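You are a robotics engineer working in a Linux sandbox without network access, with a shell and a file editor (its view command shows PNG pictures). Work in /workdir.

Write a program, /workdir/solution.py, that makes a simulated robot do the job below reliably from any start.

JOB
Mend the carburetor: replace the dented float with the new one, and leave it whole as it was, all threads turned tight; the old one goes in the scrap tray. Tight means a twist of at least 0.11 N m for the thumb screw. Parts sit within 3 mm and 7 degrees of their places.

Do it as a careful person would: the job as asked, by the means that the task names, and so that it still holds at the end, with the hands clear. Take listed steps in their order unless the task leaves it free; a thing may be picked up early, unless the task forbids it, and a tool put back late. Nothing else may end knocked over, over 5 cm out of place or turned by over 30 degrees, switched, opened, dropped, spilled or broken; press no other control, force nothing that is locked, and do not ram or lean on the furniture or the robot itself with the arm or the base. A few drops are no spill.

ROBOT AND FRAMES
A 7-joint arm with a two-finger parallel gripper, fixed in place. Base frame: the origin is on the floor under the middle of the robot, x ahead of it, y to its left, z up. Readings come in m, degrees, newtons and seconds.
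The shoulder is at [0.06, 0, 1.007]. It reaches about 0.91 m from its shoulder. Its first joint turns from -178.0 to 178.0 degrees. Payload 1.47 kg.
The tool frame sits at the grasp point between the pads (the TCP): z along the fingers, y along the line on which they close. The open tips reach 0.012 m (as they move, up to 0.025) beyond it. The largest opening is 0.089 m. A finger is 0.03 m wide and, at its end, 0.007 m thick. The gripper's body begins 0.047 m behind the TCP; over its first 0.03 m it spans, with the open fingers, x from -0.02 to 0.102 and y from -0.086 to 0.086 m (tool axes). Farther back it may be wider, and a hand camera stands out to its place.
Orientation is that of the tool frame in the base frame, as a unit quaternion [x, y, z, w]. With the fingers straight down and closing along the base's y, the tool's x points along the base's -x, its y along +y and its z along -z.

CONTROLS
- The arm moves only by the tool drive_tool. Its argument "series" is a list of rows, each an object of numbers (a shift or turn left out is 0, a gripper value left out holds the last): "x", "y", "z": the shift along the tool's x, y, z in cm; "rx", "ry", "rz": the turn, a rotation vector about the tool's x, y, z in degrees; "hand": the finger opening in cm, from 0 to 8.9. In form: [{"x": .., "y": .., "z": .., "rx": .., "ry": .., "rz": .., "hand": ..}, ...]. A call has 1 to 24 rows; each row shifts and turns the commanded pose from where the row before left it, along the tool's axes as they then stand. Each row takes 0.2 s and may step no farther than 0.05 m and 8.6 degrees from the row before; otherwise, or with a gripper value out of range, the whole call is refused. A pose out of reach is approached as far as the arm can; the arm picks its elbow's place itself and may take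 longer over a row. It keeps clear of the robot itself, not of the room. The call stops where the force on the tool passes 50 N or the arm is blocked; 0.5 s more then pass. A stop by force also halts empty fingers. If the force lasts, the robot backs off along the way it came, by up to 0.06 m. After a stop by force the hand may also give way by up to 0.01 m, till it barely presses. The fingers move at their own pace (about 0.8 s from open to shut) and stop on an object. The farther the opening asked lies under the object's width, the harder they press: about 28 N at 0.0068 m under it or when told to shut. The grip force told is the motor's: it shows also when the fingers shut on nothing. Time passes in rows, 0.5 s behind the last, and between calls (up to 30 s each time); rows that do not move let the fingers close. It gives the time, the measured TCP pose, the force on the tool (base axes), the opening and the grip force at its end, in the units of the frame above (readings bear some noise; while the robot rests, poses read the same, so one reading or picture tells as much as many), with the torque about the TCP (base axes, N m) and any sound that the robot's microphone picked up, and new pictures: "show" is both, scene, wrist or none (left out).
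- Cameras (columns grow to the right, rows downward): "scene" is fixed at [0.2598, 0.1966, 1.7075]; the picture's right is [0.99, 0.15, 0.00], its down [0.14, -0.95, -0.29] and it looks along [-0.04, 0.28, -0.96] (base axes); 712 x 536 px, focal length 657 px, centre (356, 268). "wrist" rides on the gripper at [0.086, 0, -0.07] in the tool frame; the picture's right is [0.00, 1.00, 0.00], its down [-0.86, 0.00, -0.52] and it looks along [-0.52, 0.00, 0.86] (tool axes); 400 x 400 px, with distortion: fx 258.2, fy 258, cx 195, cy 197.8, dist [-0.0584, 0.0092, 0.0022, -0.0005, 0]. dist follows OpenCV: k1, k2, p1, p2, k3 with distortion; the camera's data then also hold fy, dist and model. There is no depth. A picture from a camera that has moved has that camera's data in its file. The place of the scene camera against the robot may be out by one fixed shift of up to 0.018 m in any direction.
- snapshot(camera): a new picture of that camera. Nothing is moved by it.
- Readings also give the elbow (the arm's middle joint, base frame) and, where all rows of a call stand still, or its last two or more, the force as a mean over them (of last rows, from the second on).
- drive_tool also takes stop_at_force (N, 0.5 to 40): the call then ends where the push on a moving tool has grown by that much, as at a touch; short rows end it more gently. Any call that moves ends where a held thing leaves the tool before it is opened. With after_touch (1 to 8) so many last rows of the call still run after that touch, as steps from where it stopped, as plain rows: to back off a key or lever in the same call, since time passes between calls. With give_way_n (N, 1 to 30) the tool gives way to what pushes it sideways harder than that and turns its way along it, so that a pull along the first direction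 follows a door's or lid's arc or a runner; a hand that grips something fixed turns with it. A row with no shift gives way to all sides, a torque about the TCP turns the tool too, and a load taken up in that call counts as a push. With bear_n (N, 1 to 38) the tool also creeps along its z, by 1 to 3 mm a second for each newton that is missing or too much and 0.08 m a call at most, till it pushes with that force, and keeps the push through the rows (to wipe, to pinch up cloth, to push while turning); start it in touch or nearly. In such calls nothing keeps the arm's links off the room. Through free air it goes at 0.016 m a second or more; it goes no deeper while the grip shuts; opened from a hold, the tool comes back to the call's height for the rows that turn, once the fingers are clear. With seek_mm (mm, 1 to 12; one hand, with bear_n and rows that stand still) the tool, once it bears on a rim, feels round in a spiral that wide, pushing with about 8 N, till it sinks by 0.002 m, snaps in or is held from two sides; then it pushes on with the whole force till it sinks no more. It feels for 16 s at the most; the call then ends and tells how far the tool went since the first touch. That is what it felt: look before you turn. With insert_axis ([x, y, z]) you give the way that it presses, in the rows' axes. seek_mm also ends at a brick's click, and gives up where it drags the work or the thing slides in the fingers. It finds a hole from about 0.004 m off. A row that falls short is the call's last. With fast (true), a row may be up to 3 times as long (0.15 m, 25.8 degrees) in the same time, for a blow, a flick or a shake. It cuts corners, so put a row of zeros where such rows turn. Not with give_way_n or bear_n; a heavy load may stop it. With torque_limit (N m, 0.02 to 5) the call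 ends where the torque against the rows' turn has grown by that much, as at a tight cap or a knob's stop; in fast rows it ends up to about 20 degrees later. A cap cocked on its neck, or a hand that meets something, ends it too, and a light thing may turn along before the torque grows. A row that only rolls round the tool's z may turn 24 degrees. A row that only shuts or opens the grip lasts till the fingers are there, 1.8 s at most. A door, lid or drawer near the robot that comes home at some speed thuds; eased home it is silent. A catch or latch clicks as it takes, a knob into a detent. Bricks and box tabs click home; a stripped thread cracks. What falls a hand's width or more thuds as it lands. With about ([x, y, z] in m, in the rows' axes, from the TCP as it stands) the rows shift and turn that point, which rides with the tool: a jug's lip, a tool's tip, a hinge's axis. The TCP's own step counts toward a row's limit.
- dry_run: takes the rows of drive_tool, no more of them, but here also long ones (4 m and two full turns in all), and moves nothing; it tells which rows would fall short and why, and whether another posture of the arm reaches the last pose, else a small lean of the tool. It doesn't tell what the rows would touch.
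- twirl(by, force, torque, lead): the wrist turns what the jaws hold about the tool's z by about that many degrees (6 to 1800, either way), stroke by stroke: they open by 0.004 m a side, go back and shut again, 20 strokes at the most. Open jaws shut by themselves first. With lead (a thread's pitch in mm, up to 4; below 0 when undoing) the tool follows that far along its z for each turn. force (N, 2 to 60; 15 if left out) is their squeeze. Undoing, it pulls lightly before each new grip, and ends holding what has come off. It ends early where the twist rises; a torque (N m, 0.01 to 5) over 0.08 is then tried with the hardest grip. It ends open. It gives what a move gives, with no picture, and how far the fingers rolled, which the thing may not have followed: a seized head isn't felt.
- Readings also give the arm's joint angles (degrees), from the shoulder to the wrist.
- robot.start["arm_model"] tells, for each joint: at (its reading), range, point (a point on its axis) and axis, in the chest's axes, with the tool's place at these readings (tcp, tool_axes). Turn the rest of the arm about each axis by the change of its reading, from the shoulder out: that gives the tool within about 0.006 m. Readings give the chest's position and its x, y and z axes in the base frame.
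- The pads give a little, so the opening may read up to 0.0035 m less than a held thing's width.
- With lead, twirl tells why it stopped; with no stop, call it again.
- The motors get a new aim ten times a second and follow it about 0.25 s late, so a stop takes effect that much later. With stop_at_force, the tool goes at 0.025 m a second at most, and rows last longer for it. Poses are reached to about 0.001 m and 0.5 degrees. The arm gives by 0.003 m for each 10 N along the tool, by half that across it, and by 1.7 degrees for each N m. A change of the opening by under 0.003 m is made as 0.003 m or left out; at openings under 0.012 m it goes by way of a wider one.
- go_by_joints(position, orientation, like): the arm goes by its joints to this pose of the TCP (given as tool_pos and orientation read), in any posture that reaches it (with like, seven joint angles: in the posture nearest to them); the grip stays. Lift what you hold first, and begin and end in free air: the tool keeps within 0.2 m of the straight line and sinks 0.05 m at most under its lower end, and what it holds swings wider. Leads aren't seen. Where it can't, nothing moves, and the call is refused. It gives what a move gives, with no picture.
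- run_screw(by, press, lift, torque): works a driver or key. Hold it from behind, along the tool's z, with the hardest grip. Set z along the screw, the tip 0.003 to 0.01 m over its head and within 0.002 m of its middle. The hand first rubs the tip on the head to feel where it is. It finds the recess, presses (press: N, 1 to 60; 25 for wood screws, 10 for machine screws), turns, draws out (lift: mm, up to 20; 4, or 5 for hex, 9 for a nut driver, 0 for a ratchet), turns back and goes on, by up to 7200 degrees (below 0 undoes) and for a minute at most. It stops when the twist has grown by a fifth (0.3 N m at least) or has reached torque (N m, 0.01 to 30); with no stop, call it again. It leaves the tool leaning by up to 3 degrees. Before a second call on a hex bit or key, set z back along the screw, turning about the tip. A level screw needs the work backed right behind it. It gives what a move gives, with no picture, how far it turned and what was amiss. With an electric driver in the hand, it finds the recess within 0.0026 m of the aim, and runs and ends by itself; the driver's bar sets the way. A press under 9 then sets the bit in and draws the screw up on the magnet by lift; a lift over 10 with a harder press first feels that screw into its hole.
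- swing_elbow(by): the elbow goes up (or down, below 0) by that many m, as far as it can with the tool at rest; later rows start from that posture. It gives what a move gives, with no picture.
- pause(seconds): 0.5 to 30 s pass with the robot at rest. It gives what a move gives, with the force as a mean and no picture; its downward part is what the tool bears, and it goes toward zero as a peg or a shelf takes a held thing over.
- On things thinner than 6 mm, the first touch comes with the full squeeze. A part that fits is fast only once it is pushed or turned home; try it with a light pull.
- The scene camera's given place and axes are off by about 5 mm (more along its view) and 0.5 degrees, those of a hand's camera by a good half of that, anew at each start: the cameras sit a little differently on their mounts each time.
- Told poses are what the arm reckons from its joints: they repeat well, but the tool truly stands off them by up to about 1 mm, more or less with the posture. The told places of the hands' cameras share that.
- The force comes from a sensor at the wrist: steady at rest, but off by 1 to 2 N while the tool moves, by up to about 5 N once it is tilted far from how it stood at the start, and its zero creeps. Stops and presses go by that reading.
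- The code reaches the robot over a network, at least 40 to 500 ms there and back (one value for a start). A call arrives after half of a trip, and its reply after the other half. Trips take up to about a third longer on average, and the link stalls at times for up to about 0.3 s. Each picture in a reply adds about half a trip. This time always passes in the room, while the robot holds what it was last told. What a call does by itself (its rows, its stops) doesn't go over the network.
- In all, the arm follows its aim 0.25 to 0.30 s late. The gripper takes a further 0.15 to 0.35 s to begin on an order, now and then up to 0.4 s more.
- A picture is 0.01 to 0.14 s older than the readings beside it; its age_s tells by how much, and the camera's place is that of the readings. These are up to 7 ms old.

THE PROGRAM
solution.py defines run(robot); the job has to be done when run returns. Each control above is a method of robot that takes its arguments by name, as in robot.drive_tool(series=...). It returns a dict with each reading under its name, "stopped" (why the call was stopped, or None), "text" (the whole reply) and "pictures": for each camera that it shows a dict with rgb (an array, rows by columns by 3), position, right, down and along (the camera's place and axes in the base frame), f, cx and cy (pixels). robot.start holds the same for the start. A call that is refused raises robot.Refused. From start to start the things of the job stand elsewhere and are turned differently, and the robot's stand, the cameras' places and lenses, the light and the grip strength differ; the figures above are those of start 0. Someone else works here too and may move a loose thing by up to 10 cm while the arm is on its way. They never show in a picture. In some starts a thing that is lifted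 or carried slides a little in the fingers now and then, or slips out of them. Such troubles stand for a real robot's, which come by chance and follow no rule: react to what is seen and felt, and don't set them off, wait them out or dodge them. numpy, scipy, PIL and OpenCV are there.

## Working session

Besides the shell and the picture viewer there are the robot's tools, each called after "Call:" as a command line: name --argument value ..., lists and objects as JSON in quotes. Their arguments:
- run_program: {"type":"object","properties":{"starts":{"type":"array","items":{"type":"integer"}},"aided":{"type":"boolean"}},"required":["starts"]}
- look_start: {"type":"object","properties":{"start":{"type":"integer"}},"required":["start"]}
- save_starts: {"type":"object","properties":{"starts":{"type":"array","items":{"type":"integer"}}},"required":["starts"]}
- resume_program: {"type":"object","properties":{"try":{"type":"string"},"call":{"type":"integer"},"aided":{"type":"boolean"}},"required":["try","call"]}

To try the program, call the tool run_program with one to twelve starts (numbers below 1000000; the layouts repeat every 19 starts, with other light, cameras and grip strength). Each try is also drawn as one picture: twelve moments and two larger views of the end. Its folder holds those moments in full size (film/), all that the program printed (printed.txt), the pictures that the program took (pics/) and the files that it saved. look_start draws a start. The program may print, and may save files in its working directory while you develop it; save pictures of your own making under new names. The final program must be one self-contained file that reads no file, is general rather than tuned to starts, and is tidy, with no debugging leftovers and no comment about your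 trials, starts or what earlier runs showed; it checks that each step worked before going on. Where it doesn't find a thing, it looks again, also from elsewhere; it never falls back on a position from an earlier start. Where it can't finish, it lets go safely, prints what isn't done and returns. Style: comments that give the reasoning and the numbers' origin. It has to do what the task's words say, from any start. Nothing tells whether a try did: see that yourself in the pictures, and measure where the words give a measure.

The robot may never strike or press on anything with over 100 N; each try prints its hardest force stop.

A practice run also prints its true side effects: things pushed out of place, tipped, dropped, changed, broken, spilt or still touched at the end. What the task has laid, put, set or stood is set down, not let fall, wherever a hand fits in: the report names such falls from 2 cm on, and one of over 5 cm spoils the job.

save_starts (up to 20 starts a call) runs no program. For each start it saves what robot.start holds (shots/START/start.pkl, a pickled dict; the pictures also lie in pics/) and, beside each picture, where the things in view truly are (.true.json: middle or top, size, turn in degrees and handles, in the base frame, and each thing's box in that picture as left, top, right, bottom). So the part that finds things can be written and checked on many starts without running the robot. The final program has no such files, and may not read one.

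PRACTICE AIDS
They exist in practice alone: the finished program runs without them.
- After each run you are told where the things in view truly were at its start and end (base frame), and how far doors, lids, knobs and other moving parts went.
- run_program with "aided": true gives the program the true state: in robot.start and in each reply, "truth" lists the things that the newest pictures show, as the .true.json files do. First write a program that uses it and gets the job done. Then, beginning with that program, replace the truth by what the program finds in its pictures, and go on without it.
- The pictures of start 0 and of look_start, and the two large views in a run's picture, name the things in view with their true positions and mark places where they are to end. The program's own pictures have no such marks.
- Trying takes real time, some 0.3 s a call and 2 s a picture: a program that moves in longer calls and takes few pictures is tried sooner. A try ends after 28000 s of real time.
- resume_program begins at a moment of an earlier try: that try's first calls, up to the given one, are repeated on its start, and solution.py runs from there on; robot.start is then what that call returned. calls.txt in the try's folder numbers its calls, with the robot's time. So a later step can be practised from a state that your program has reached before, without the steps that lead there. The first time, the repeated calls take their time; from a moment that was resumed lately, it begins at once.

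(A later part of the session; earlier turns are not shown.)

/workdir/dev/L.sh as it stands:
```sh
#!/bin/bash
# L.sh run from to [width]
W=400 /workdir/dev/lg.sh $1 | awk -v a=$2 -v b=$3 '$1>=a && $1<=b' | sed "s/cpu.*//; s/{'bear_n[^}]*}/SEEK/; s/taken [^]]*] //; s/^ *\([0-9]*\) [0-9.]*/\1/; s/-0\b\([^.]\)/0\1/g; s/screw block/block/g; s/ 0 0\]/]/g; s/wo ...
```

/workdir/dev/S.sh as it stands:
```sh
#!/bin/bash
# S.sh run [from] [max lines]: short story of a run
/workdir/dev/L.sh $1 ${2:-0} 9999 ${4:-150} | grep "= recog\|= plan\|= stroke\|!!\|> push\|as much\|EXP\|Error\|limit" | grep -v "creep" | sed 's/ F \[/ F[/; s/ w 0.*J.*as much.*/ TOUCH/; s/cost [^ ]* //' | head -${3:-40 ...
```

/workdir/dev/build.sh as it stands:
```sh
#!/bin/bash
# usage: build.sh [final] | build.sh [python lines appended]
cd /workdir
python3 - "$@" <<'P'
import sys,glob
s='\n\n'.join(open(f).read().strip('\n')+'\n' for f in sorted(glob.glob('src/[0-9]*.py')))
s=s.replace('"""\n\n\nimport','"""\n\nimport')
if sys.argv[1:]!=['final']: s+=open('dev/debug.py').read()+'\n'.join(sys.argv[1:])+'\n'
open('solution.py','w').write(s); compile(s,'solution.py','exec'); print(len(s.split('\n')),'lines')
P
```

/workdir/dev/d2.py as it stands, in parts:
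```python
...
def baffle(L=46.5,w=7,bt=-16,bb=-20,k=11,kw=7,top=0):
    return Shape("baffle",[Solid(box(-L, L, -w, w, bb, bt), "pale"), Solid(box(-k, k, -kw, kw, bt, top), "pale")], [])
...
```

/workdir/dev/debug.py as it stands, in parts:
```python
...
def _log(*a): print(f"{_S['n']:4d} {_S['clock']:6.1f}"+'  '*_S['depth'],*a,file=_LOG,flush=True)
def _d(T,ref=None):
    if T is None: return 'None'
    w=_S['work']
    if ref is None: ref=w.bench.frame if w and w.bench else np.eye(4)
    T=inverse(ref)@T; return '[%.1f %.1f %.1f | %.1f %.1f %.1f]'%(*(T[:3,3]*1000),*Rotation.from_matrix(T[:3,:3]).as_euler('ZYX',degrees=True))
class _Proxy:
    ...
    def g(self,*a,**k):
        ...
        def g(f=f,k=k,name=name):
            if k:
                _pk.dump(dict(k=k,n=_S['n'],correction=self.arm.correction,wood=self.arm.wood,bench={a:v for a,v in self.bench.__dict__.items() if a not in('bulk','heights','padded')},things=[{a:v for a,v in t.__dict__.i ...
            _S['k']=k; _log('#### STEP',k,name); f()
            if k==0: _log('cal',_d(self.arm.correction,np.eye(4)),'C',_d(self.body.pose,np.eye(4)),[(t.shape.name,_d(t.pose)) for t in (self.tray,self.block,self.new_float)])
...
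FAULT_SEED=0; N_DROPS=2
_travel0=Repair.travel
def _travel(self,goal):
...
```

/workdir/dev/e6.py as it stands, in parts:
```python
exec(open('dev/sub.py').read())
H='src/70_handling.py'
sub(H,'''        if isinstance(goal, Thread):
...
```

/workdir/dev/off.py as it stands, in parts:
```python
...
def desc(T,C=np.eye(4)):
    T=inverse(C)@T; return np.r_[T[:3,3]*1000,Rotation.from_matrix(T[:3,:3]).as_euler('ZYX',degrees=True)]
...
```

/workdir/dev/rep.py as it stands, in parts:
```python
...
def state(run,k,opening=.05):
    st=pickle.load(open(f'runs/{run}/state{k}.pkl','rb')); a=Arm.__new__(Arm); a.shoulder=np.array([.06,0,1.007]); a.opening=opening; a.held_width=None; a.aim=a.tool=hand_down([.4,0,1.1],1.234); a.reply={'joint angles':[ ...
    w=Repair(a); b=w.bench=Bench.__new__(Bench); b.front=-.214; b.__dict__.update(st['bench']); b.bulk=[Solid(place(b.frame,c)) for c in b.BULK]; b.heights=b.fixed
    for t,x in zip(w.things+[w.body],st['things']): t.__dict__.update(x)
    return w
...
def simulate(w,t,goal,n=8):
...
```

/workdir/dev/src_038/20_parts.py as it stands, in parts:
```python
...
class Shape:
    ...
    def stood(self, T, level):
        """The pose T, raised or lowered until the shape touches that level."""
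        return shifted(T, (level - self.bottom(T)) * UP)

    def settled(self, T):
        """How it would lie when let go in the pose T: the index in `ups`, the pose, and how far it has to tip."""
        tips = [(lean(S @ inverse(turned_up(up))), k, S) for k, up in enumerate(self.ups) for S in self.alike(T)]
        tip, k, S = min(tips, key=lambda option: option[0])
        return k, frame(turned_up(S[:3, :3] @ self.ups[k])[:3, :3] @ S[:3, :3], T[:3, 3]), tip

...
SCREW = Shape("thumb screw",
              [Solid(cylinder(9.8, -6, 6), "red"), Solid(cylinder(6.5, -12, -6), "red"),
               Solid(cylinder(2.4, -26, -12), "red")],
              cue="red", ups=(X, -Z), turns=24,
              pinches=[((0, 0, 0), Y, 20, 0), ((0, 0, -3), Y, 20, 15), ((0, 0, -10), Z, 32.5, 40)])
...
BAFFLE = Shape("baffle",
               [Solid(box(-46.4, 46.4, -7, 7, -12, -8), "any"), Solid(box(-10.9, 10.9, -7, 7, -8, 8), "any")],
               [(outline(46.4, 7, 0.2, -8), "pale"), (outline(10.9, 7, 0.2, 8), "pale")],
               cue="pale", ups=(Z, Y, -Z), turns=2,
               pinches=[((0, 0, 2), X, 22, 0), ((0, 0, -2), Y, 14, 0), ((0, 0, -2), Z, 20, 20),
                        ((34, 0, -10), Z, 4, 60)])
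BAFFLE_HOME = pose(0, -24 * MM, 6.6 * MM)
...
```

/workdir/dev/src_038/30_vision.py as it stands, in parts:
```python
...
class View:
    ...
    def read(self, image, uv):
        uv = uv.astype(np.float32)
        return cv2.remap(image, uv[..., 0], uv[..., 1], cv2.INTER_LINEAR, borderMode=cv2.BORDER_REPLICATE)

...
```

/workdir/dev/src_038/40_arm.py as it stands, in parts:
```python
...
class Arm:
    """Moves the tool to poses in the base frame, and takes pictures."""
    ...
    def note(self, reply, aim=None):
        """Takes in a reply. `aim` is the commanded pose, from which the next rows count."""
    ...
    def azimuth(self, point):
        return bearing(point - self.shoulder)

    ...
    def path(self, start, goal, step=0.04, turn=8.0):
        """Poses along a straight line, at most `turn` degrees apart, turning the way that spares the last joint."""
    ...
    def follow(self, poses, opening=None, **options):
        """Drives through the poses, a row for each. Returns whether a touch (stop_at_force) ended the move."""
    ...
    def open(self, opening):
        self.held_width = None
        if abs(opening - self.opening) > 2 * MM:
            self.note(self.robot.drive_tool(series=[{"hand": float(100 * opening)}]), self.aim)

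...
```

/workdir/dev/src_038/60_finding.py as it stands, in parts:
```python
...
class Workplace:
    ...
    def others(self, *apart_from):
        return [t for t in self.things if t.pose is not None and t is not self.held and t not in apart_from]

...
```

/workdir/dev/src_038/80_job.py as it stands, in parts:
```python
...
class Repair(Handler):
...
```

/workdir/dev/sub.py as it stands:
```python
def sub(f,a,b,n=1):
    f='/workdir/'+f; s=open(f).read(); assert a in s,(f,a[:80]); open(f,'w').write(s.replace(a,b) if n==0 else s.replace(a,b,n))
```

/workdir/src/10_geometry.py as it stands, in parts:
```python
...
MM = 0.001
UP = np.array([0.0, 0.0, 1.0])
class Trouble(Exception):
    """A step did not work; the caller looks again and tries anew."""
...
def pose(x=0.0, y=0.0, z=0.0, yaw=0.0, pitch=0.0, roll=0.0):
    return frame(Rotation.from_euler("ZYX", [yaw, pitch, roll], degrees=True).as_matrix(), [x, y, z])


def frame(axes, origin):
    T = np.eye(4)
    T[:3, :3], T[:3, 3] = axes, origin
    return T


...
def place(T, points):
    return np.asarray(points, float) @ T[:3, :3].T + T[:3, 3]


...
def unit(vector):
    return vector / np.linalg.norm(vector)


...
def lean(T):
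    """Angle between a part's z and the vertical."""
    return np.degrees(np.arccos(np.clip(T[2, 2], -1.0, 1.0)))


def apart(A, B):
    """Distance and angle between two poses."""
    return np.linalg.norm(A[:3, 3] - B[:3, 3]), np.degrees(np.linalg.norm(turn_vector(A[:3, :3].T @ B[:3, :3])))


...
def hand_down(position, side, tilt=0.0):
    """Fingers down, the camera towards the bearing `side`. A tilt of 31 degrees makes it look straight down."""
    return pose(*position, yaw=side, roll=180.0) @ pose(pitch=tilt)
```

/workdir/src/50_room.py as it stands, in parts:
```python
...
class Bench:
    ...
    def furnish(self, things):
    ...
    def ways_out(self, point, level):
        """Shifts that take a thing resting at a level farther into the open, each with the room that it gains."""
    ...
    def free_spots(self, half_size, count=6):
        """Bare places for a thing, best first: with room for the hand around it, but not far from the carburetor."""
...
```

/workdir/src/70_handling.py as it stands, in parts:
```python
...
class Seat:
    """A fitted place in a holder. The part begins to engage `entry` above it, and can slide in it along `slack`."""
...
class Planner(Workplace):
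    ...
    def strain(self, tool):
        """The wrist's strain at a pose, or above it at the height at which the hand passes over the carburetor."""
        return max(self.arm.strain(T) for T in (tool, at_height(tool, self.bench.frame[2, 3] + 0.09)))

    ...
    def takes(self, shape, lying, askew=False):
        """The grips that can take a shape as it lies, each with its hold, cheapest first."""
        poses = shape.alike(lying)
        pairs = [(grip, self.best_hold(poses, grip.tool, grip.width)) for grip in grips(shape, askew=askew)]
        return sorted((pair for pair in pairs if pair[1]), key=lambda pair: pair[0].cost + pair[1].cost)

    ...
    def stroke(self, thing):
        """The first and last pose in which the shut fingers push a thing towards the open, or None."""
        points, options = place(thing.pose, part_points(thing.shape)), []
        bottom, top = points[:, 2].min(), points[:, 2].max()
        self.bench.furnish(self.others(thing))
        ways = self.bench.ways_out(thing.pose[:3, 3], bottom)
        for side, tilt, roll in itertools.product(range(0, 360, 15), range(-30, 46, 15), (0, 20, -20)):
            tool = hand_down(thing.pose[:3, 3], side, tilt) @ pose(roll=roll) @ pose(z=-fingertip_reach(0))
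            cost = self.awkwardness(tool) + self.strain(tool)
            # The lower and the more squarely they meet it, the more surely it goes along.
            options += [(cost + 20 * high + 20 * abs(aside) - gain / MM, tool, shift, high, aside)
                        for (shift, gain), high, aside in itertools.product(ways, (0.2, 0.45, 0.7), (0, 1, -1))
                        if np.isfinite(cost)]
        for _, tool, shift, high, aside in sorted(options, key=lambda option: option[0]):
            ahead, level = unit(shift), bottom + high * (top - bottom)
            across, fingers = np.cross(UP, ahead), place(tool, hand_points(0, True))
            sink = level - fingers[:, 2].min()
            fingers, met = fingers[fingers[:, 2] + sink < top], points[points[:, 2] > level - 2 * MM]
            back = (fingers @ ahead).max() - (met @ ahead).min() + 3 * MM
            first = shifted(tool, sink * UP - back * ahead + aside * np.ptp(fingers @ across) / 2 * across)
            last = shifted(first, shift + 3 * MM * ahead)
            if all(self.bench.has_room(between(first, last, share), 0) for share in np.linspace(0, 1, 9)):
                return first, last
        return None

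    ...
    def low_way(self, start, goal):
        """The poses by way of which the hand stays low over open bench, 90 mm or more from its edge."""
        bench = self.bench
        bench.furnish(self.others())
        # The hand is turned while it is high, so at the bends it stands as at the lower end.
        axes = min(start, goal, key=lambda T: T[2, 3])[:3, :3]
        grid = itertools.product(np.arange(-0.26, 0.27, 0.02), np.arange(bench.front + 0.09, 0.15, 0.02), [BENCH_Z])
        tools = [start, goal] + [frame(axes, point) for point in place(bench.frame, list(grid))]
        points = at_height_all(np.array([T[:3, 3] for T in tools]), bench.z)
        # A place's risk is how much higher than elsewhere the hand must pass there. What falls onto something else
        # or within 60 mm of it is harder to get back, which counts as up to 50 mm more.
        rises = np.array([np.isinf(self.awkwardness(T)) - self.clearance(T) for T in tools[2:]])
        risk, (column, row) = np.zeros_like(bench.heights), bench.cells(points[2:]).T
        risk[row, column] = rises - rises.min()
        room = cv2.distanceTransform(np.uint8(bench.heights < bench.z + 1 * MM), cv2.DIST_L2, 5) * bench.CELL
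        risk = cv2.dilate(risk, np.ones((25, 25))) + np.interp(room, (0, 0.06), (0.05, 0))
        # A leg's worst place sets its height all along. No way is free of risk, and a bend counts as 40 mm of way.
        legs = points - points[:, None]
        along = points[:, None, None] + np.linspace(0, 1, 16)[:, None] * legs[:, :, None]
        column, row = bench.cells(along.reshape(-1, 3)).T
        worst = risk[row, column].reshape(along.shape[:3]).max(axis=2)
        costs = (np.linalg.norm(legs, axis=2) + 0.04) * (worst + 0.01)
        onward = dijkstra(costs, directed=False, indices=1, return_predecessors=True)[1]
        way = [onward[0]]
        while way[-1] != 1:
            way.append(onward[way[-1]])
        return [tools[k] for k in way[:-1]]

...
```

View /workdir/v/m.png

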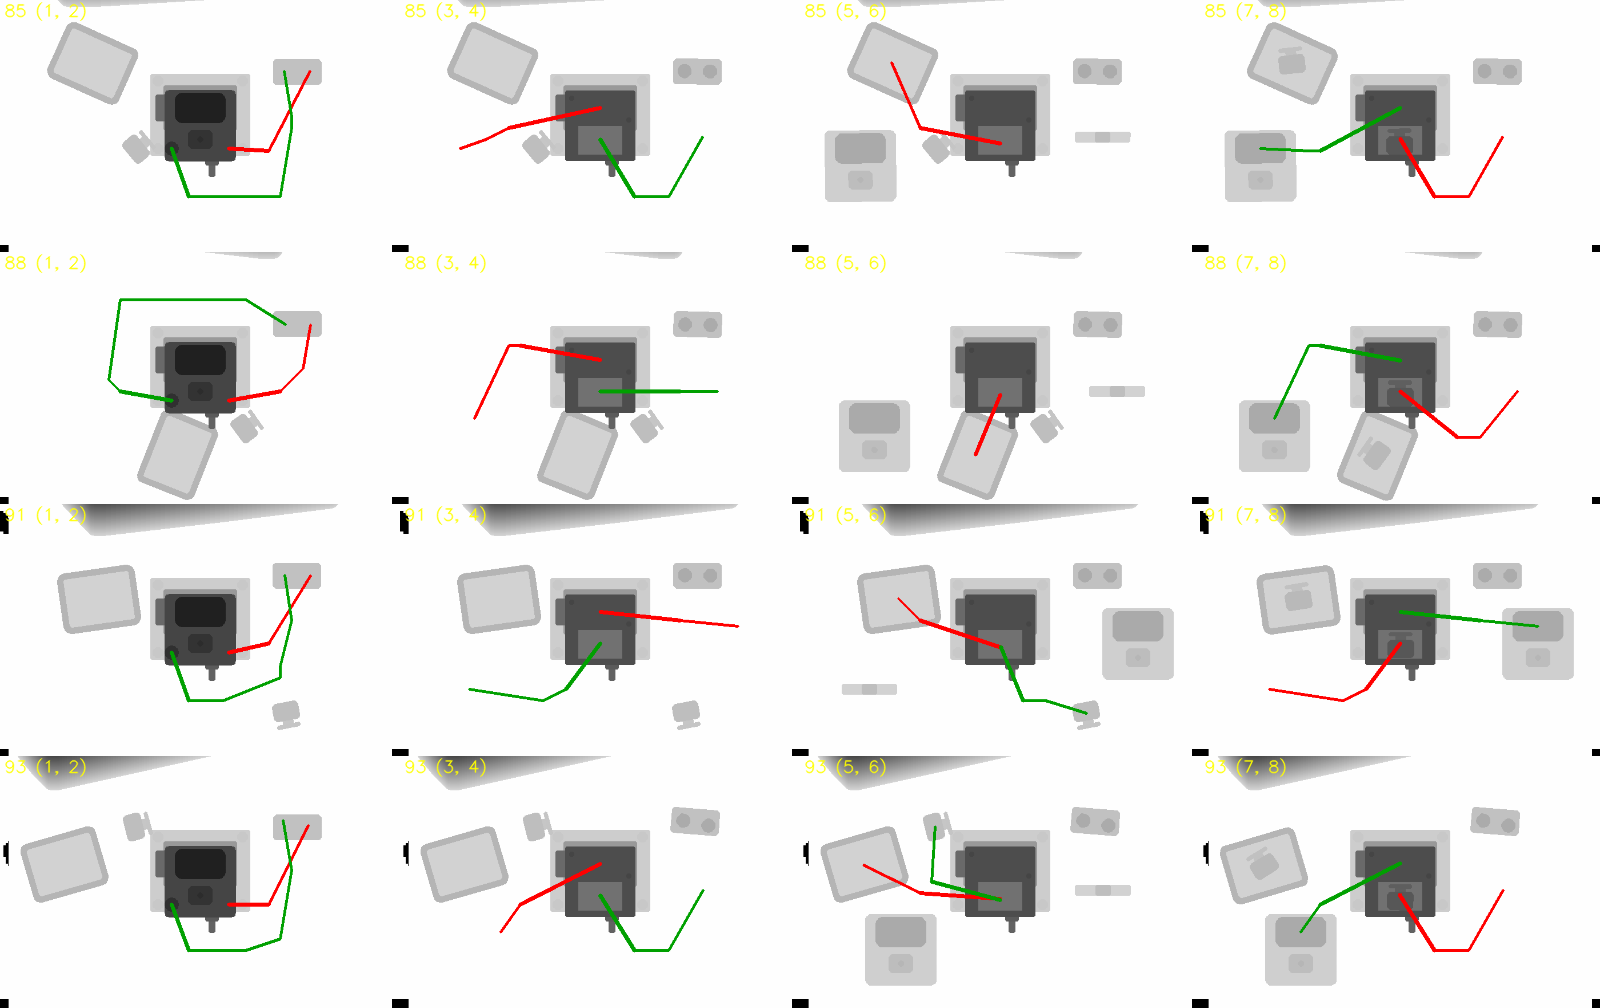

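```bash
cd /workdir && python3 - <<'P'
exec(open('dev/sub.py').read())
sub('src/70_handling.py','np.arange(bench.front + 0.09, 0.15, 0.02)','np.arange(bench.front + 0.09, 0.09, 0.02)')
sub('src/70_handling.py','''        """The poses by way of which the hand stays low over open bench, 90 mm or more from its edge."""''','''        """The poses by way of which the hand stays low over open bench, clear of its edge and of the leaflet."""''')
s=open('dev/debug.py').read()
a=s.index('_travel0=Repair.travel')
s=s[:a]+'''_carry0,_move0=Repair.carry,Arm.move
def _carry(self,goal):
    k=_S.get('k')
    if k in _S.get('drops',{}):
        u=_S['drops'].pop(k); P=np.array([T[:3,3] for T in [self.arm.aim]+self.low_way(self.arm.aim,goal)+[goal]])
        _S['fuse']=u*(np.linalg.norm(np.diff(P[:,:2],axis=0),axis=1).sum()+abs(P[0,2]-P[-1,2]))
    try: _carry0(self,goal)
    finally: _S['fuse']=None
def _move(arm,goal,step=0.04,opening=None):
    if _S.get('fuse') is not None:
        L=apart(arm.aim,goal)[0]
        if L<_S['fuse']: _S['fuse']-=L
        else:
            P=arm.path(arm.aim,goal,step); at=int(_S['fuse']/L*len(P)); _S['fuse']=None; where=P[at]
            P=P[:at+2]
            while len(P)>20: arm.follow(P[:10]); P=P[10:]; at-=10
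            rows=arm.rows(P); rows[max(at-1,0)]['hand']=float(100*(arm.held_width+0.012))
            _log('INJECT drop',_S['work'].held.shape.name,_d(where)); arm.robot.drive_tool(series=rows)
            arm.note(arm.robot.drive_tool(series=[{'hand':0.0}]),P[-1])
            arm.held_width=None; raise Trouble('it slipped out of the fingers')
    return _move0(arm,goal,step,opening)
Repair.carry,Arm.move=_carry,_move
'''
open('dev/debug.py','w').write(s)
P
dev/build.sh; OMP_NUM_THREADS=1 timeout 500 python3 -u dev/t41.py "['038_start88','039_start104','038_start92']" | grep " [12] "
cat > dev/t42.py <<'P'
import sys,time,warnings; warnings.simplefilter('ignore'); args=sys.argv[1:]; sys.argv=['x']
exec(open('dev/rep.py').read())
w=state('039_start103',7); C=w.bench.frame
seat=Seat(w.body,BAFFLE_HOME,6*MM)
for x,y,yaw in [(117,-30,-175),(134,-90,-165),(170,-30,-175),(170,-30,90),(-170,-30,0),(200,-100,0)]:
    w=state('039_start103',7); w.baffle.pose=C@pose(x*MM,y*MM,-.107,yaw=yaw,roll=180); t0=time.time()
    w.bench.furnish(w.others(w.baffle)); tk=w.takes(BAFFLE,w.baffle.pose)
    print((x,y,yaw),len(tk),simulate(w,w.baffle,seat),'%.0fs'%(time.time()-t0))
print([(t.shape.name,desc(t.pose,C)[:4].round()) for t in w.things if t.pose is not None])
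P
OMP_NUM_THREADS=1 timeout 400 python3 -u dev/t42.py
```

```text
2342 lines
88 1 thumb screw (50,-40,h133) (140,-24,h133) (140,-24,h52) (180,16,h52) (193,92,h52) 0.3s
88 2 thumb screw (-50,-40,h134) (60,-124,h134) (60,-124,h52) (160,-124,h52) (180,-84,h52) (160,16,h52) (149,93,h52) 0.3s
04 1 thumb screw (50,-40,h133) (120,-44,h133) (120,-44,h68) (192,95,h52) 0.3s
04 2 thumb screw (-50,-40,h133) (-20,-124,h133) (-20,-124,h69) (80,-124,h69) (80,-124,h52) (140,-124,h52) (160,-4,h52) (160,16,h52) (148,94,h52) 0.3s
92 1 thumb screw (50,-40,h133) (140,-20,h133) (140,-20,h52) (193,96,h52) 0.2s
92 2 thumb screw (-50,-40,h133) (-20,-120,h133) (-20,-120,h69) (80,-120,h69) (80,-120,h52) (200,-120,h52) (240,-40,h52) (200,20,h52) (148,96,h52) 0.4s
(117, -30, -175) 38 ['FAIL'] 3s
(134, -90, -165) 70 ['FAIL'] 2s
(170, -30, -175) 66 ['FAIL'] 2s
(170, -30, 90) 60 ['FAIL'] 2s
(-170, -30, 0) 0 ['Lay*0/0 s0/0', 'FAIL'] 5s
(200, -100, 0) 60 ['FAIL'] 2s
[('air horn', array([-190., -105., -115.,    0.])), ('screw block', array([ 171.,   94., -115., -180.])), ('scrap tray', array([  22., -127., -115.,  -96.])), ('baffle', array([ 200., -100., -107.,    0.])), ('dented float', array([  19., -129., -101.,  143.])), ('new float', array([  1., -34., -19.,   0.])), ('thumb screw', array([193.,  94., -85., 177.])), ('thumb screw', array([149.,  94., -85., 178.]))]
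```

```bash
cd /workdir && cat > dev/t42.py <<'P'
import sys,time,warnings; warnings.simplefilter('ignore'); args=sys.argv[1:]; sys.argv=['x']
exec(open('dev/rep.py').read())
from collections import Counter
w=state('039_start103',7); C=w.bench.frame
seat=Seat(w.body,BAFFLE_HOME,6*MM); t=w.baffle
for name,T in [('down',pose(.17,-.03,-.107,yaw=90,roll=180)),('side',pose(.17,-.03,-.108,yaw=90,roll=90)),('side',pose(.17,-.03,-.108,yaw=0,roll=90)),('side',pose(.17,-.03,-.108,yaw=180,roll=90))]:
    w=state('039_start103',7); t=w.baffle; t.pose=C@T; w.bench.furnish(w.others(t))
    print(name,Counter(tuple(desc(t.pose@g.tool,C)[3:].round())+(round(g.width*1000),) for g,h in w.takes(BAFFLE,t.pose)))
    print('  spots',[(place(w.bench.local,s)[:2]*1000).round() for s in w.bench.free_spots(.056,8)],[round(w.strain(hand_down(s,w.arm.azimuth(s))),0) for s in w.bench.free_spots(.056,8)])
    print('  ',simulate(w,t,seat))
for run in ['038_start%d'%k for k in range(85,97)]+['039_start%d'%k for k in (97,98,101,102,103,104,107,108)]:
    out=[]
    for roll in (180,90,-90):
        w=state(run,7); t=w.baffle; t.pose=BAFFLE.stood(t.pose@pose(yaw=20,roll=roll),w.bench.z); out.append(simulate(w,t,Seat(w.body,BAFFLE_HOME,6*MM)))
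    print(run,(w.bench.frame[:2,3]*1000).round(),[(len(o),o[-1]) for o in out])
P
OMP_NUM_THREADS=1 timeout 560 python3 -u dev/t42.py | sed 's/np.float64//g' | cut -c1-400
```

```text
down Counter({((90.0), (0.0), (180.0), 14): 15, ((-90.0), (0.0), (180.0), 14): 15, ((90.0), (15.0), (180.0), 14): 6, ((-90.0), (15.0), (-180.0), 14): 6, ((90.0), (-15.0), (180.0), 14): 6, ((-90.0), (-15.0), (-180.0), 14): 6, ((90.0), (-30.0), (180.0), 14): 3, ((-90.0), (-30.0), (-180.0), 14): 3})
  spots [array([-190.,   60.]), array([245., -30.]), array([-240.,   65.]), array([-175.,  110.]), array([ 165., -125.]), array([-150.,   20.]), array([230., -80.]), array([-225.,  115.])] [inf, 0, inf, inf, (9.0), inf, 0, inf]
   ['FAIL']
side Counter({((90.0), (0.0), (180.0), 20): 10, ((-90.0), (-0.0), (0.0), 20): 10, ((90.0), (0.0), (180.0), 4): 8, ((-90.0), (-0.0), (0.0), 4): 8, ((180.0), (0.0), (180.0), 22): 2, ((180.0), (0.0), (0.0), 22): 2, ((-0.0), (0.0), (180.0), 22): 2, ((-0.0), (0.0), (-0.0), 22): 2, ((90.0), (15.0), (180.0), 20): 2, ((-90.0), (-15.0), (0.0), 20): 2, ((90.0), (-15.0), (180.0), 20): 2, ((-90.0), (15.0), (0
  spots [array([-190.,   60.]), array([245., -30.]), array([-240.,   65.]), array([-175.,  110.]), array([ 165., -125.]), array([-150.,   20.]), array([230., -80.]), array([-225.,  115.])] [inf, 0, inf, inf, (9.0), inf, 0, inf]
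   ['Lay0/59 s0/14', 'Sea0/0 s0/0']
side Counter({((0.0), (0.0), (180.0), 20): 10, ((180.0), (0.0), (0.0), 20): 10, ((-180.0), (0.0), (-180.0), 4): 8, ((0.0), (0.0), (180.0), 4): 8, ((180.0), (0.0), (0.0), 4): 8, ((-180.0), (0.0), (-180.0), 20): 6, ((0.0), (-0.0), (-0.0), 20): 6, ((90.0), (0.0), (180.0), 22): 2, ((90.0), (0.0), (0.0), 22): 2, ((-180.0), (-15.0), (-180.0), 20): 2, ((-0.0), (15.0), (-0.0), 20): 2, ((0.0), (15.0), (180
  spots [array([-190.,   60.]), array([245., -30.]), array([-240.,   65.]), array([-175.,  110.]), array([ 165., -125.]), array([-150.,   20.]), array([230., -80.]), array([-225.,  115.])] [inf, 0, inf, inf, (9.0), inf, 0, inf]
   ['Lay0/0 s0/0', 'Lay0/59 s0/14', 'Sea0/0 s0/0']
side Counter({((0.0), (0.0), (-180.0), 20): 10, ((180.0), (0.0), (-0.0), 20): 10, ((-0.0), (-0.0), (0.0), 4): 8, ((180.0), (0.0), (-0.0), 4): 8, ((0.0), (0.0), (-180.0), 4): 8, ((180.0), (0.0), (180.0), 20): 6, ((-0.0), (-0.0), (0.0), 20): 6, ((90.0), (0.0), (180.0), 22): 2, ((90.0), (-0.0), (0.0), 22): 2, ((180.0), (-15.0), (180.0), 20): 2, ((-0.0), (15.0), (0.0), 20): 2, ((0.0), (15.0), (-180.0)
  spots [array([-190.,   60.]), array([245., -30.]), array([-240.,   65.]), array([-175.,  110.]), array([ 165., -125.]), array([-150.,   20.]), array([230., -80.]), array([-225.,  115.])] [inf, 0, inf, inf, (9.0), inf, 0, inf]
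   ['Lay0/59 s0/14', 'Sea0/0 s0/0']
038_start85 [465.  31.] [(1, 'FAIL'), (2, 'Sea0/0 s0/0'), (2, 'Sea0/0 s0/0')]
038_start86 [467. 230.] [(1, 'FAIL'), (2, 'Sea0/0 s0/0'), (2, 'Sea0/0 s0/0')]
038_start87 [236. 562.] [(1, 'FAIL'), (3, 'Sea0/0 s0/0'), (2, 'Sea0/0 s0/0')]
038_start88 [342. 456.] [(1, 'FAIL'), (2, 'Sea0/0 s0/0'), (2, 'Sea0/0 s0/0')]
038_start89 [378. 351.] [(1, 'FAIL'), (3, 'Sea0/0 s0/0'), (3, 'Sea0/0 s0/0')]
038_start90 [378. 351.] [(1, 'FAIL'), (2, 'Sea0/0 s0/0'), (2, 'Sea0/0 s0/0')]
038_start91 [ 466. -120.] [(1, 'FAIL'), (3, 'Sea0/0 s33/0'), (2, 'Sea0/0 s33/0')]
038_start92 [467.  81.] [(1, 'FAIL'), (2, 'Sea0/0 s12/0'), (2, 'Sea0/0 s12/0')]
038_start93 [344. 387.] [(1, 'FAIL'), (2, 'Sea0/0 s0/0'), (2, 'Sea0/0 s0/0')]
038_start94 [344. 458.] [(1, 'FAIL'), (2, 'Sea0/0 s0/0'), (2, 'Sea0/0 s0/0')]
038_start95 [342. 457.] [(1, 'FAIL'), (2, 'Sea0/0 s0/0'), (2, 'Sea0/0 s0/0')]
038_start96 [466. -71.] [(1, 'FAIL'), (3, 'Sea0/0 s10/0'), (2, 'Sea0/0 s10/0')]
039_start97 [307. 422.] [(1, 'FAIL'), (3, 'Sea0/0 s0/0'), (3, 'Sea0/0 s0/0')]
039_start98 [378. 350.] [(1, 'FAIL'), (2, 'Sea0/0 s0/0'), (2, 'Sea0/0 s0/0')]
039_start101 [344. 387.] [(1, 'FAIL'), (2, 'Sea0/0 s0/0'), (2, 'Sea0/0 s0/0')]
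039_start102 [378. 351.] [(1, 'FAIL'), (2, 'Sea0/0 s0/0'), (2, 'Sea0/0 s0/0')]
039_start103 [615. 281.] [(1, 'Sea0/0 s0/0'), (3, 'Sea0/0 s0/0'), (2, 'Sea0/0 s0/0')]
039_start104 [466.  31.] [(2, 'FAIL'), (3, 'Sea0/0 s0/0'), (2, 'Sea0/0 s0/0')]
039_start107 [343. 457.] [(1, 'FAIL'), (1, 'FAIL'), (1, 'FAIL')]
039_start108 [377. 351.] [(1, 'FAIL'), (3, 'Sea0/0 s0/0'), (3, 'Sea0/0 s0/0')]
```

```bash
cd /workdir && python3 - <<'P'
exec(open('dev/sub.py').read())
sub('src/70_handling.py','''        """The first and last pose in which the shut fingers push a thing towards the open, or None."""''','''        """The first and last pose in which the shut fingers push a thing over or towards the open, or None."""''')
sub('src/70_handling.py','''        ways = self.bench.ways_out(thing.pose[:3, 3], bottom)
''','''        # Each way has its shift, what it gains, and at what share of the thing's height the fingertips pass.
        ways = [(*way, high) for way in self.bench.ways_out(thing.pose[:3, 3], bottom) for high in (0.2, 0.45, 0.7)]
        if thing.shape is not SCREW and thing.shape.settled(thing.pose)[0]:
            # Standing on a narrow face, it falls onto a handier one when it is pushed near its top.
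            ways += [(sign * (top - bottom) * unit(axis * (1, 1, 0)), 0.08, 0.8) for axis in thing.pose[:3, :3].T
                     for sign in (1, -1) if np.ptp(points @ axis) < 0.75 * (top - bottom)]
''')
sub('src/70_handling.py','''for (shift, gain), high, aside in itertools.product(ways, (0.2, 0.45, 0.7), (0, 1, -1))
                        if np.isfinite(cost)]''','''for (shift, gain, high), aside in itertools.product(ways, (0, 1, -1)) if np.isfinite(cost)]''')
P
awk 'length>120' src/*.py; cat dev/exp_resume.py; sed -n '366,374p' runs/039_start103/calls.txt; awk '$1>=368 && $1<=373' runs/039_start103/log.txt | cut -c1-150; awk '$1>=232 && $1<=236' runs/039_start100/log.txt | cut -c1-150
```

```text
def _exp(robot):
    w=Repair(Arm(robot)); arm=w.arm; w.steps(); b=w.bench; C=b.frame
    a=np.arange(1000)*MM-.5; m=(np.abs(a)[None,:]<.095)&(np.abs(a)[:,None]<.1); b.fixed=b.fixed.copy(); b.fixed[m]=b.z
    for c in b.FITTINGS+[BODY.solids[0].points]: b.stamp(b.fixed,place(C,c),2)
    for d in BODY.solids[1:]: b.stamp(b.fixed,place(C,d.points),1)
    holes=[w.block.pose@pose(x*MM,0,SCREW_PARKED_Z) for x in (22,-22)]
    screw,other=w.screws; other.pose=holes[0]; other.known=True
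    v=w.look_at(w.block.pose[:3,3]); f=[fit(SCREW,T,[v]) for T in holes]; other.pose=max(f,key=merit).pose
    screw.pose=C@pose(*np.array(AT)*MM); screw.known=False
    try: w.bring(screw,w.free_hole(screw)); res='ok'
    except Trouble as e: res='FAIL '+str(e)
    _log('EXP',res); print(res); w.withdraw()
_run0=_exp
366 946.7 s drive_tool
367 948.2 s drive_tool
368 951.2 s drive_tool
369 952.7 s drive_tool
370 954.9 s drive_tool
371 956.4 s drive_tool
372 956.5 s dry_run
373 958.5 s drive_tool
374 960.4 s drive_tool
 368  951.2     drive 12 {'stop_at_force': 14} [239.8 -19.8 -38.3 | 89.7 0.0 179.9] F [0.6, 0.2, 0.5] w 0.022 J -8 27 13 112 -8 42 10  
 368  951.2   > put Seat
 369  952.7     drive 4  [240.2 -20.6 52.1 | 89.7 0.1 179.9] F [0.4, 0.2, 0.5] w 0.022 J -8 18 14 108 -5 55 8  
 369  952.7     INJECT drop baffle 0.7540965161858041
 370  954.9     drive 8  [47.9 -22.7 51.7 | 90.0 0.1 179.8] F [0.3, 0.0, 0.8] w 0.034 J 9 27 18 96 -9 59 29  
 371  956.4     drive 1  [47.8 -22.8 51.9 | 90.0 0.1 179.9] F [0.4, 0.0, 0.8] w 0.0 J 9 27 18 96 -9 59 29  
 371  956.4   !! put Seat Trouble it slipped out of the fingers
 371  956.4   > locate baffle
 373  958.5     drive 7  [57.3 -44.9 143.8 | 113.5 -25.1 179.7] F [-0.3, 0.0, 1.0] w 0.0 J 2 1 22 123 -1 31 1  
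 232  785.5     drive 1  [-0.1 -31.0 44.7 | 90.7 0.1 -180.0] F [0.3, 0.4, -0.3] w 0.0421 J 40 -10 -27 142 -6 47 16  
 232  785.5     INJECT drop dented float 0.16094896905164907
 233  787.2     drive 1  [-19.4 -17.6 44.6 | 93.4 0.1 -180.0] F [0.1, 0.0, 0.0] w 0.054 J 41 -6 -26 139 -4 47 14  
 234  789.0     drive 1  [-19.3 -17.7 44.6 | 93.4 0.1 -180.0] F [0.1, 0.1, -0.1] w 0.0 J 41 -6 -26 139 -4 47 14  
 234  789.0   !! put Bin Trouble it slipped out of the fingers
 234  789.0   > locate dented float
 236  791.5     drive 5  [-13.2 -39.5 88.8 | 104.1 -24.9 -180.0] F [0.5, -0.1, -0.4] w 0.0 J 35 -32 -24 161 -26 26 19  
```

```bash
cd /workdir && dev/build.sh "RESUME='/workdir/runs/039_start103/state7.pkl'" "LAST=8"
```

```text
2347 lines
```

Call:
resume_program --try "039_start103" --call 371 --aided true

```text
start 103: the program ran to its end; ended at 2149 s after 529 calls; force stops 0; side effects: none; picture: runs/040_start103/film.png
truly, at the start (base frame, m): new float middle [0.572, 0.157, 0.73], turned 93.0 degrees; air horn middle [0.616, 0.28, 0.854], turned -90.0 degrees; thumb screw middle [0.576, 0.33, 0.843], turned -90.0 degrees; thumb screw middle [0.576, 0.23, 0.843], turned -90.0 degrees; scrap top [0.487, 0.259, 0.724], turned -7.0 degrees; scrap tray middle [0.487, 0.259, 0.734], turned -7.0 degrees
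truly, at the end (base frame, m): new float middle [0.589, 0.28, 0.816], turned -90.0 degrees; bowl baffle middle [0.592, 0.28, 0.84], turned -90.0 degrees; air horn middle [0.51, 0.47, 0.739], turned -90.0 degrees; thumb screw middle [0.711, 0.132, 0.74], turned 164.0 degrees; thumb screw middle [0.711, 0.088, 0.74], turned 179.0 degrees; dented float middle [0.482, 0.265, 0.734], turned 54.0 degrees; scrap top [0.487, 0.259, 0.724], turned -7.0 degrees; scrap tray middle [0.487, 0.259, 0.734], turned -7.0 degrees; screw block middle [0.711, 0.11, 0.729], turned -90.0 degrees; leaflet middle [0.917, 0.351, 0.853], turned -92.0 degrees
```

```bash
cd /workdir && dev/S.sh 040_start103 0 20 170; dev/build.sh "RESUME='/workdir/runs/039_start100/state5.pkl'" "LAST=6"
```

```text
583 = recognise baffle [117 -29.8 -107 | -174.9 0 -180] 0.95 
592 = recognise scrap tray [20 -126.8 -115 | -97.1] 0.78 
592 = plan baffle Seat None 
601 = recognise baffle [117.1 -29.9 -107 | -174.9 0 -180] 0.85 
601 = plan baffle Seat None 
601 > push_out baffle
601 = stroke baffle [119.1 -52.5 -74.7 | 29.8 0 180][117.1 -29.5 -74.7 | 29.8 0 180] 
618 = recognise baffle [113.6 -15.9 -107 | -151.6 0 -180] 0.83 
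627 = recognise scrap tray [22.5 -127.2 -115 | -96.5] 0.75 
627 = plan baffle Seat None 
627 > push_out baffle
627 = stroke baffle [123.3 -33.8 -74.7 | 14.8 0 180][112.3 -13.6 -74.7 | 14.8 0 180] 
645 = recognise baffle [108.2 -2 -107 | -165.2 0 -180] 0.84 
654 = recognise scrap tray [22.3 -127.1 -115 | -96] 0.72 
654 = plan baffle Seat None 
654 > push_out baffle
654 = stroke baffle [118.7 -20.4 -71.6 | 44.8 15 180][112.8 1.8 -71.6 | 44.8 15 180] 
672 = recognise baffle [102.7 11.3 -107 | -142.6 0 -180] 0.87 
672 = plan baffle Seat None 
672 > push_out baffle
2347 lines
```

Call:
resume_program --try "039_start100" --call 234 --aided true

```text
start 100: the program ran to its end; ended at 3190 s after 674 calls; force stops 0; side effects: none; picture: runs/041_start100/film.png
truly, at the start (base frame, m): new float middle [0.489, -0.075, 0.73], turned 178.0 degrees; air horn middle [0.466, 0.08, 0.854], turned -90.0 degrees; thumb screw middle [0.426, 0.13, 0.843], turned -90.0 degrees; thumb screw middle [0.426, 0.03, 0.843], turned -90.0 degrees; scrap top [0.551, 0.251, 0.724], turned -95.0 degrees; screw block middle [0.56, -0.09, 0.729], turned -90.0 degrees; coil lead middle [0.492, -0.324, 0.816]; lead boot middle [0.482, -0.39, 0.865], turned -90.0 degrees; lead boot middle [0.368, -0.295, 0.729], turned -91.0 degrees
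truly, at the end (base frame, m): new float middle [0.489, -0.075, 0.73], turned 178.0 degrees; bowl baffle middle [0.373, -0.15, 0.731], turned -90.0 degrees; air horn middle [0.391, 0.326, 0.739], turned -90.0 degrees; thumb screw middle [0.566, -0.065, 0.74], turned 146.0 degrees; thumb screw middle [0.56, -0.108, 0.74], turned 161.0 degrees; dented float middle [0.429, 0.085, 0.826], turned -87.0 degrees; scrap top [0.551, 0.251, 0.724], turned -95.0 degrees; scrap tray middle [0.551, 0.251, 0.734], turned -95.0 degrees; screw block middle [0.562, -0.087, 0.729], turned -97.0 degrees; leaflet middle [0.781, 0.195, 0.853], turned -89.0 degrees
Stopped: the dented float could not be brought to its place. Not done: put the dented float in the tray.
```

```bash
cd /workdir; dev/S.sh 040_start103 672 20 170; echo; dev/S.sh 041_start100 0 200 170 | grep -v "> push\|Bin None" | head -24; grep -A12 "= stroke" runs/040_start103/log.txt | grep "drive" | head -5 | cut -c1-170
```

```text
672 = recognise baffle [102.7 11.3 -107 | -142.6 0 -180] 0.87 
672 = plan baffle Seat None 
672 > push_out baffle
672 = stroke baffle [118.3 1.1 -71.6 | 29.8 15 180][104.3 19.4 -71.6 | 29.8 15 180] 
689 = recognise baffle [96.8 23.4 -107 | -122.2 0 -180] 0.95 
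698 = recognise block [170.5 94.5 -115 | -179.6] 0.96 
698 = plan baffle Seat None 
698 > push_out baffle
698 = stroke baffle [115.3 18.3 -71.6 | 29.8 15 180][95.8 30.5 -71.6 | 29.8 15 180] 
717 = recognise baffle [35.1 78.8 -117.7 | 180 0.5 -167.9] 0.72 
729 = recognise baffle [94.8 25.6 -107 | -106 0 -180] 0.98 
738 = recognise block [170.5 94.5 -115 | -179.6] 0.97 
738 = plan baffle Seat None 
738 > push_out baffle
738 = stroke baffle [111.1 22.7 -71.6 | -0.2 15 180][89 29 -71.6 | -0.2 15 180] 
757 = recognise baffle [-29.4 79.2 -107 | -179.9 0 -180] 0.56 
774 = recognise baffle [-12.6 81 -107 | 179.8 0 -180] 0.68 
791 = recognise baffle [22.3 207.9 -98.8 | 179.3 0 -180] 0.55 
803 = recognise baffle [34.3 75.7 -114.7 | -180 -1.3 -145.3] 0.70 
812 = recognise baffle [180.9 -315.3 -107 | 122.2 0 -180] 0.24 

311 = recognise dented float [-11.5 -29.9 -16.2 | 18.8 0 90] 0.90 
320 = recognise dented float [-11.6 -29.9 -15.9 | 18.8 0 90] 0.91 
320 = stroke dented float [-17.3 -13.2 27.2 | 104.7 0 -180][-3.2 -54.6 27.2 | 104.7 0 -180] 
339 = recognise dented float [-5.5 -32.8 -15.3 | 2.4 1.5 134.7] 0.89 
339 = stroke dented float [-13.5 -87.2 -0.1 | 104.7 0 -180][-9.5 -80.3 -0.1 | 104.7 0 -180] 
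355 = recognise dented float [-5.4 -32.6 -14.5 | 2.5 1.5 134.7] 0.87 
355 = stroke dented float [19.4 -76 17.6 | 179.7 0 -180][15.5 -69.1 17.6 | 179.7 0 -180] 
371 = recognise dented float [-5.5 -32.5 -14.3 | 2.4 1.5 134.7] 0.88 
371 = stroke dented float [19.4 -76 17.9 | 179.7 0 -180][15.4 -69.1 17.9 | 179.7 0 -180] 
387 = recognise dented float [-5.5 -32.6 -14.7 | 2.2 1.5 134.7] 0.88 
387 = stroke dented float [-13.5 -87 0.6 | 104.7 0 -180][-9.5 -80 0.6 | 104.7 0 -180] 
403 = recognise dented float [-5.5 -32.5 -14.3 | 2.3 1.5 134.7] 0.90 
403 = stroke dented float [19.3 -76 17.9 | 179.7 0 -180][15.3 -69 17.9 | 179.7 0 -180] 
419 = recognise dented float [-5.5 -32.7 -14.6 | 2.2 1.5 134.7] 0.90 
419 = stroke dented float [5.9 -76.4 17.6 | 179.7 0 -180][3.9 -68.6 17.6 | 179.7 0 -180] 
435 = recognise dented float [-5.5 -32.6 -15 | 2.1 1.5 134.7] 0.90 
435 = stroke dented float [-13.5 -87 0.2 | 104.7 0 -180][-9.5 -80.1 0.2 | 104.7 0 -180] 
454 = recognise dented float [-5.6 -32.8 -15.2 | 2.3 1.5 134.7] 0.88 
454 = stroke dented float [-13.6 -87.2 0.1 | 104.7 0 -180][-9.6 -80.3 0.1 | 104.7 0 -180] 
470 = recognise dented float [-5.5 -32.5 -14.4 | 2.2 1.5 134.7] 0.86 
470 = stroke dented float [19.3 -76 17.8 | 179.7 0 -180][15.3 -69.1 17.8 | 179.7 0 -180] 
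486 = recognise dented float [-5.4 -32.5 -14.6 | 2.2 1.5 134.7] 0.87 
486 = stroke dented float [-13.4 -86.9 0.6 | 104.7 0 -180][-9.4 -80 0.6 | 104.7 0 -180] 
502 = recognise dented float [-5.5 -32.6 -14.6 | 2.3 1.5 134.7] 0.87 
 602 1030.8     drive 1  [103.7 15.4 44.4 | 107.3 0.2 -180.0] F [0.6, 0.0, 0.9] w 0.0 J 25 30 -10 92 6 60 -4  
 604 1033.6     drive 10  [118.9 -52.3 -29.2 | 29.8 0.2 179.9] F [0.7, 0.3, 1.1] w 0.0 J 40 26 -24 114 15 44 67  
 605 1036.6     drive 12 {'stop_at_force': 5} [119.3 -52.8 -75.0 | 29.8 0.4 179.9] F [0.5, 0.1, 1.2] w 0.0 J 38 31 -22 114 18 38 65  
 606 1038.4     drive 6 {'stop_at_force': 8} [116.7 -29.6 -74.9 | 29.8 0.2 179.9] F [0.3, -0.1, 1.0] w 0.0 J 37 34 -21 108 18 41 65  
 607 1041.0   drive 10 {'stop_at_force': 14} [117.0 -29.1 -35.4 | 29.8 0.2 -180.0] F [0.6, 0.0, 0.8] w 0.0 J 38 30 -23 108 16 45 66  
```

```bash
cd /workdir && python3 - <<'P'
exec(open('dev/sub.py').read())
s=open('src/70_handling.py').read()
a=s.index('        if thing.shape is not SCREW and thing.shape.settled'); b=s.index('        for side, tilt, roll in itertools.product(range(0, 360, 15), range(-30, 46')
s=s[:a]+'''        if thing.shape is BAFFLE and lean(thing.pose) > 160:
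            # No grip can right it when it stands on its knob. A rising stroke tips it; a level one only slides it.
            ways += [(sign * 0.02 * thing.pose[:3, 1] + 0.011 * UP, 0.08, 0.5) for sign in (1, -1)]
'''+s[b:]
open('src/70_handling.py','w').write(s)
sub('src/70_handling.py','ahead, level = unit(shift), bottom','ahead, level = unit(shift * (1, 1, 0)), bottom')
P
awk 'length>120' src/*.py; dev/build.sh "RESUME='/workdir/runs/039_start103/state7.pkl'" "LAST=8"
```

```text
2346 lines
```

Call:
resume_program --try "039_start103" --call 371 --aided true

```text
start 103: the program ran to its end; ended at 2939 s after 931 calls; force stops 0; side effects: none; picture: runs/042_start103/film.png
truly, at the start (base frame, m): new float middle [0.572, 0.157, 0.73], turned 93.0 degrees; air horn middle [0.616, 0.28, 0.854], turned -90.0 degrees; thumb screw middle [0.576, 0.33, 0.843], turned -90.0 degrees; thumb screw middle [0.576, 0.23, 0.843], turned -90.0 degrees; scrap top [0.487, 0.259, 0.724], turned -7.0 degrees; scrap tray middle [0.487, 0.259, 0.734], turned -7.0 degrees
truly, at the end (base frame, m): 
Stopped: the baffle could not be brought to its place. Not done: put the baffle back.
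While withdrawing: the arm cannot get there.
While withdrawing: the arm cannot get there.
While withdrawing: the arm cannot get there.
```

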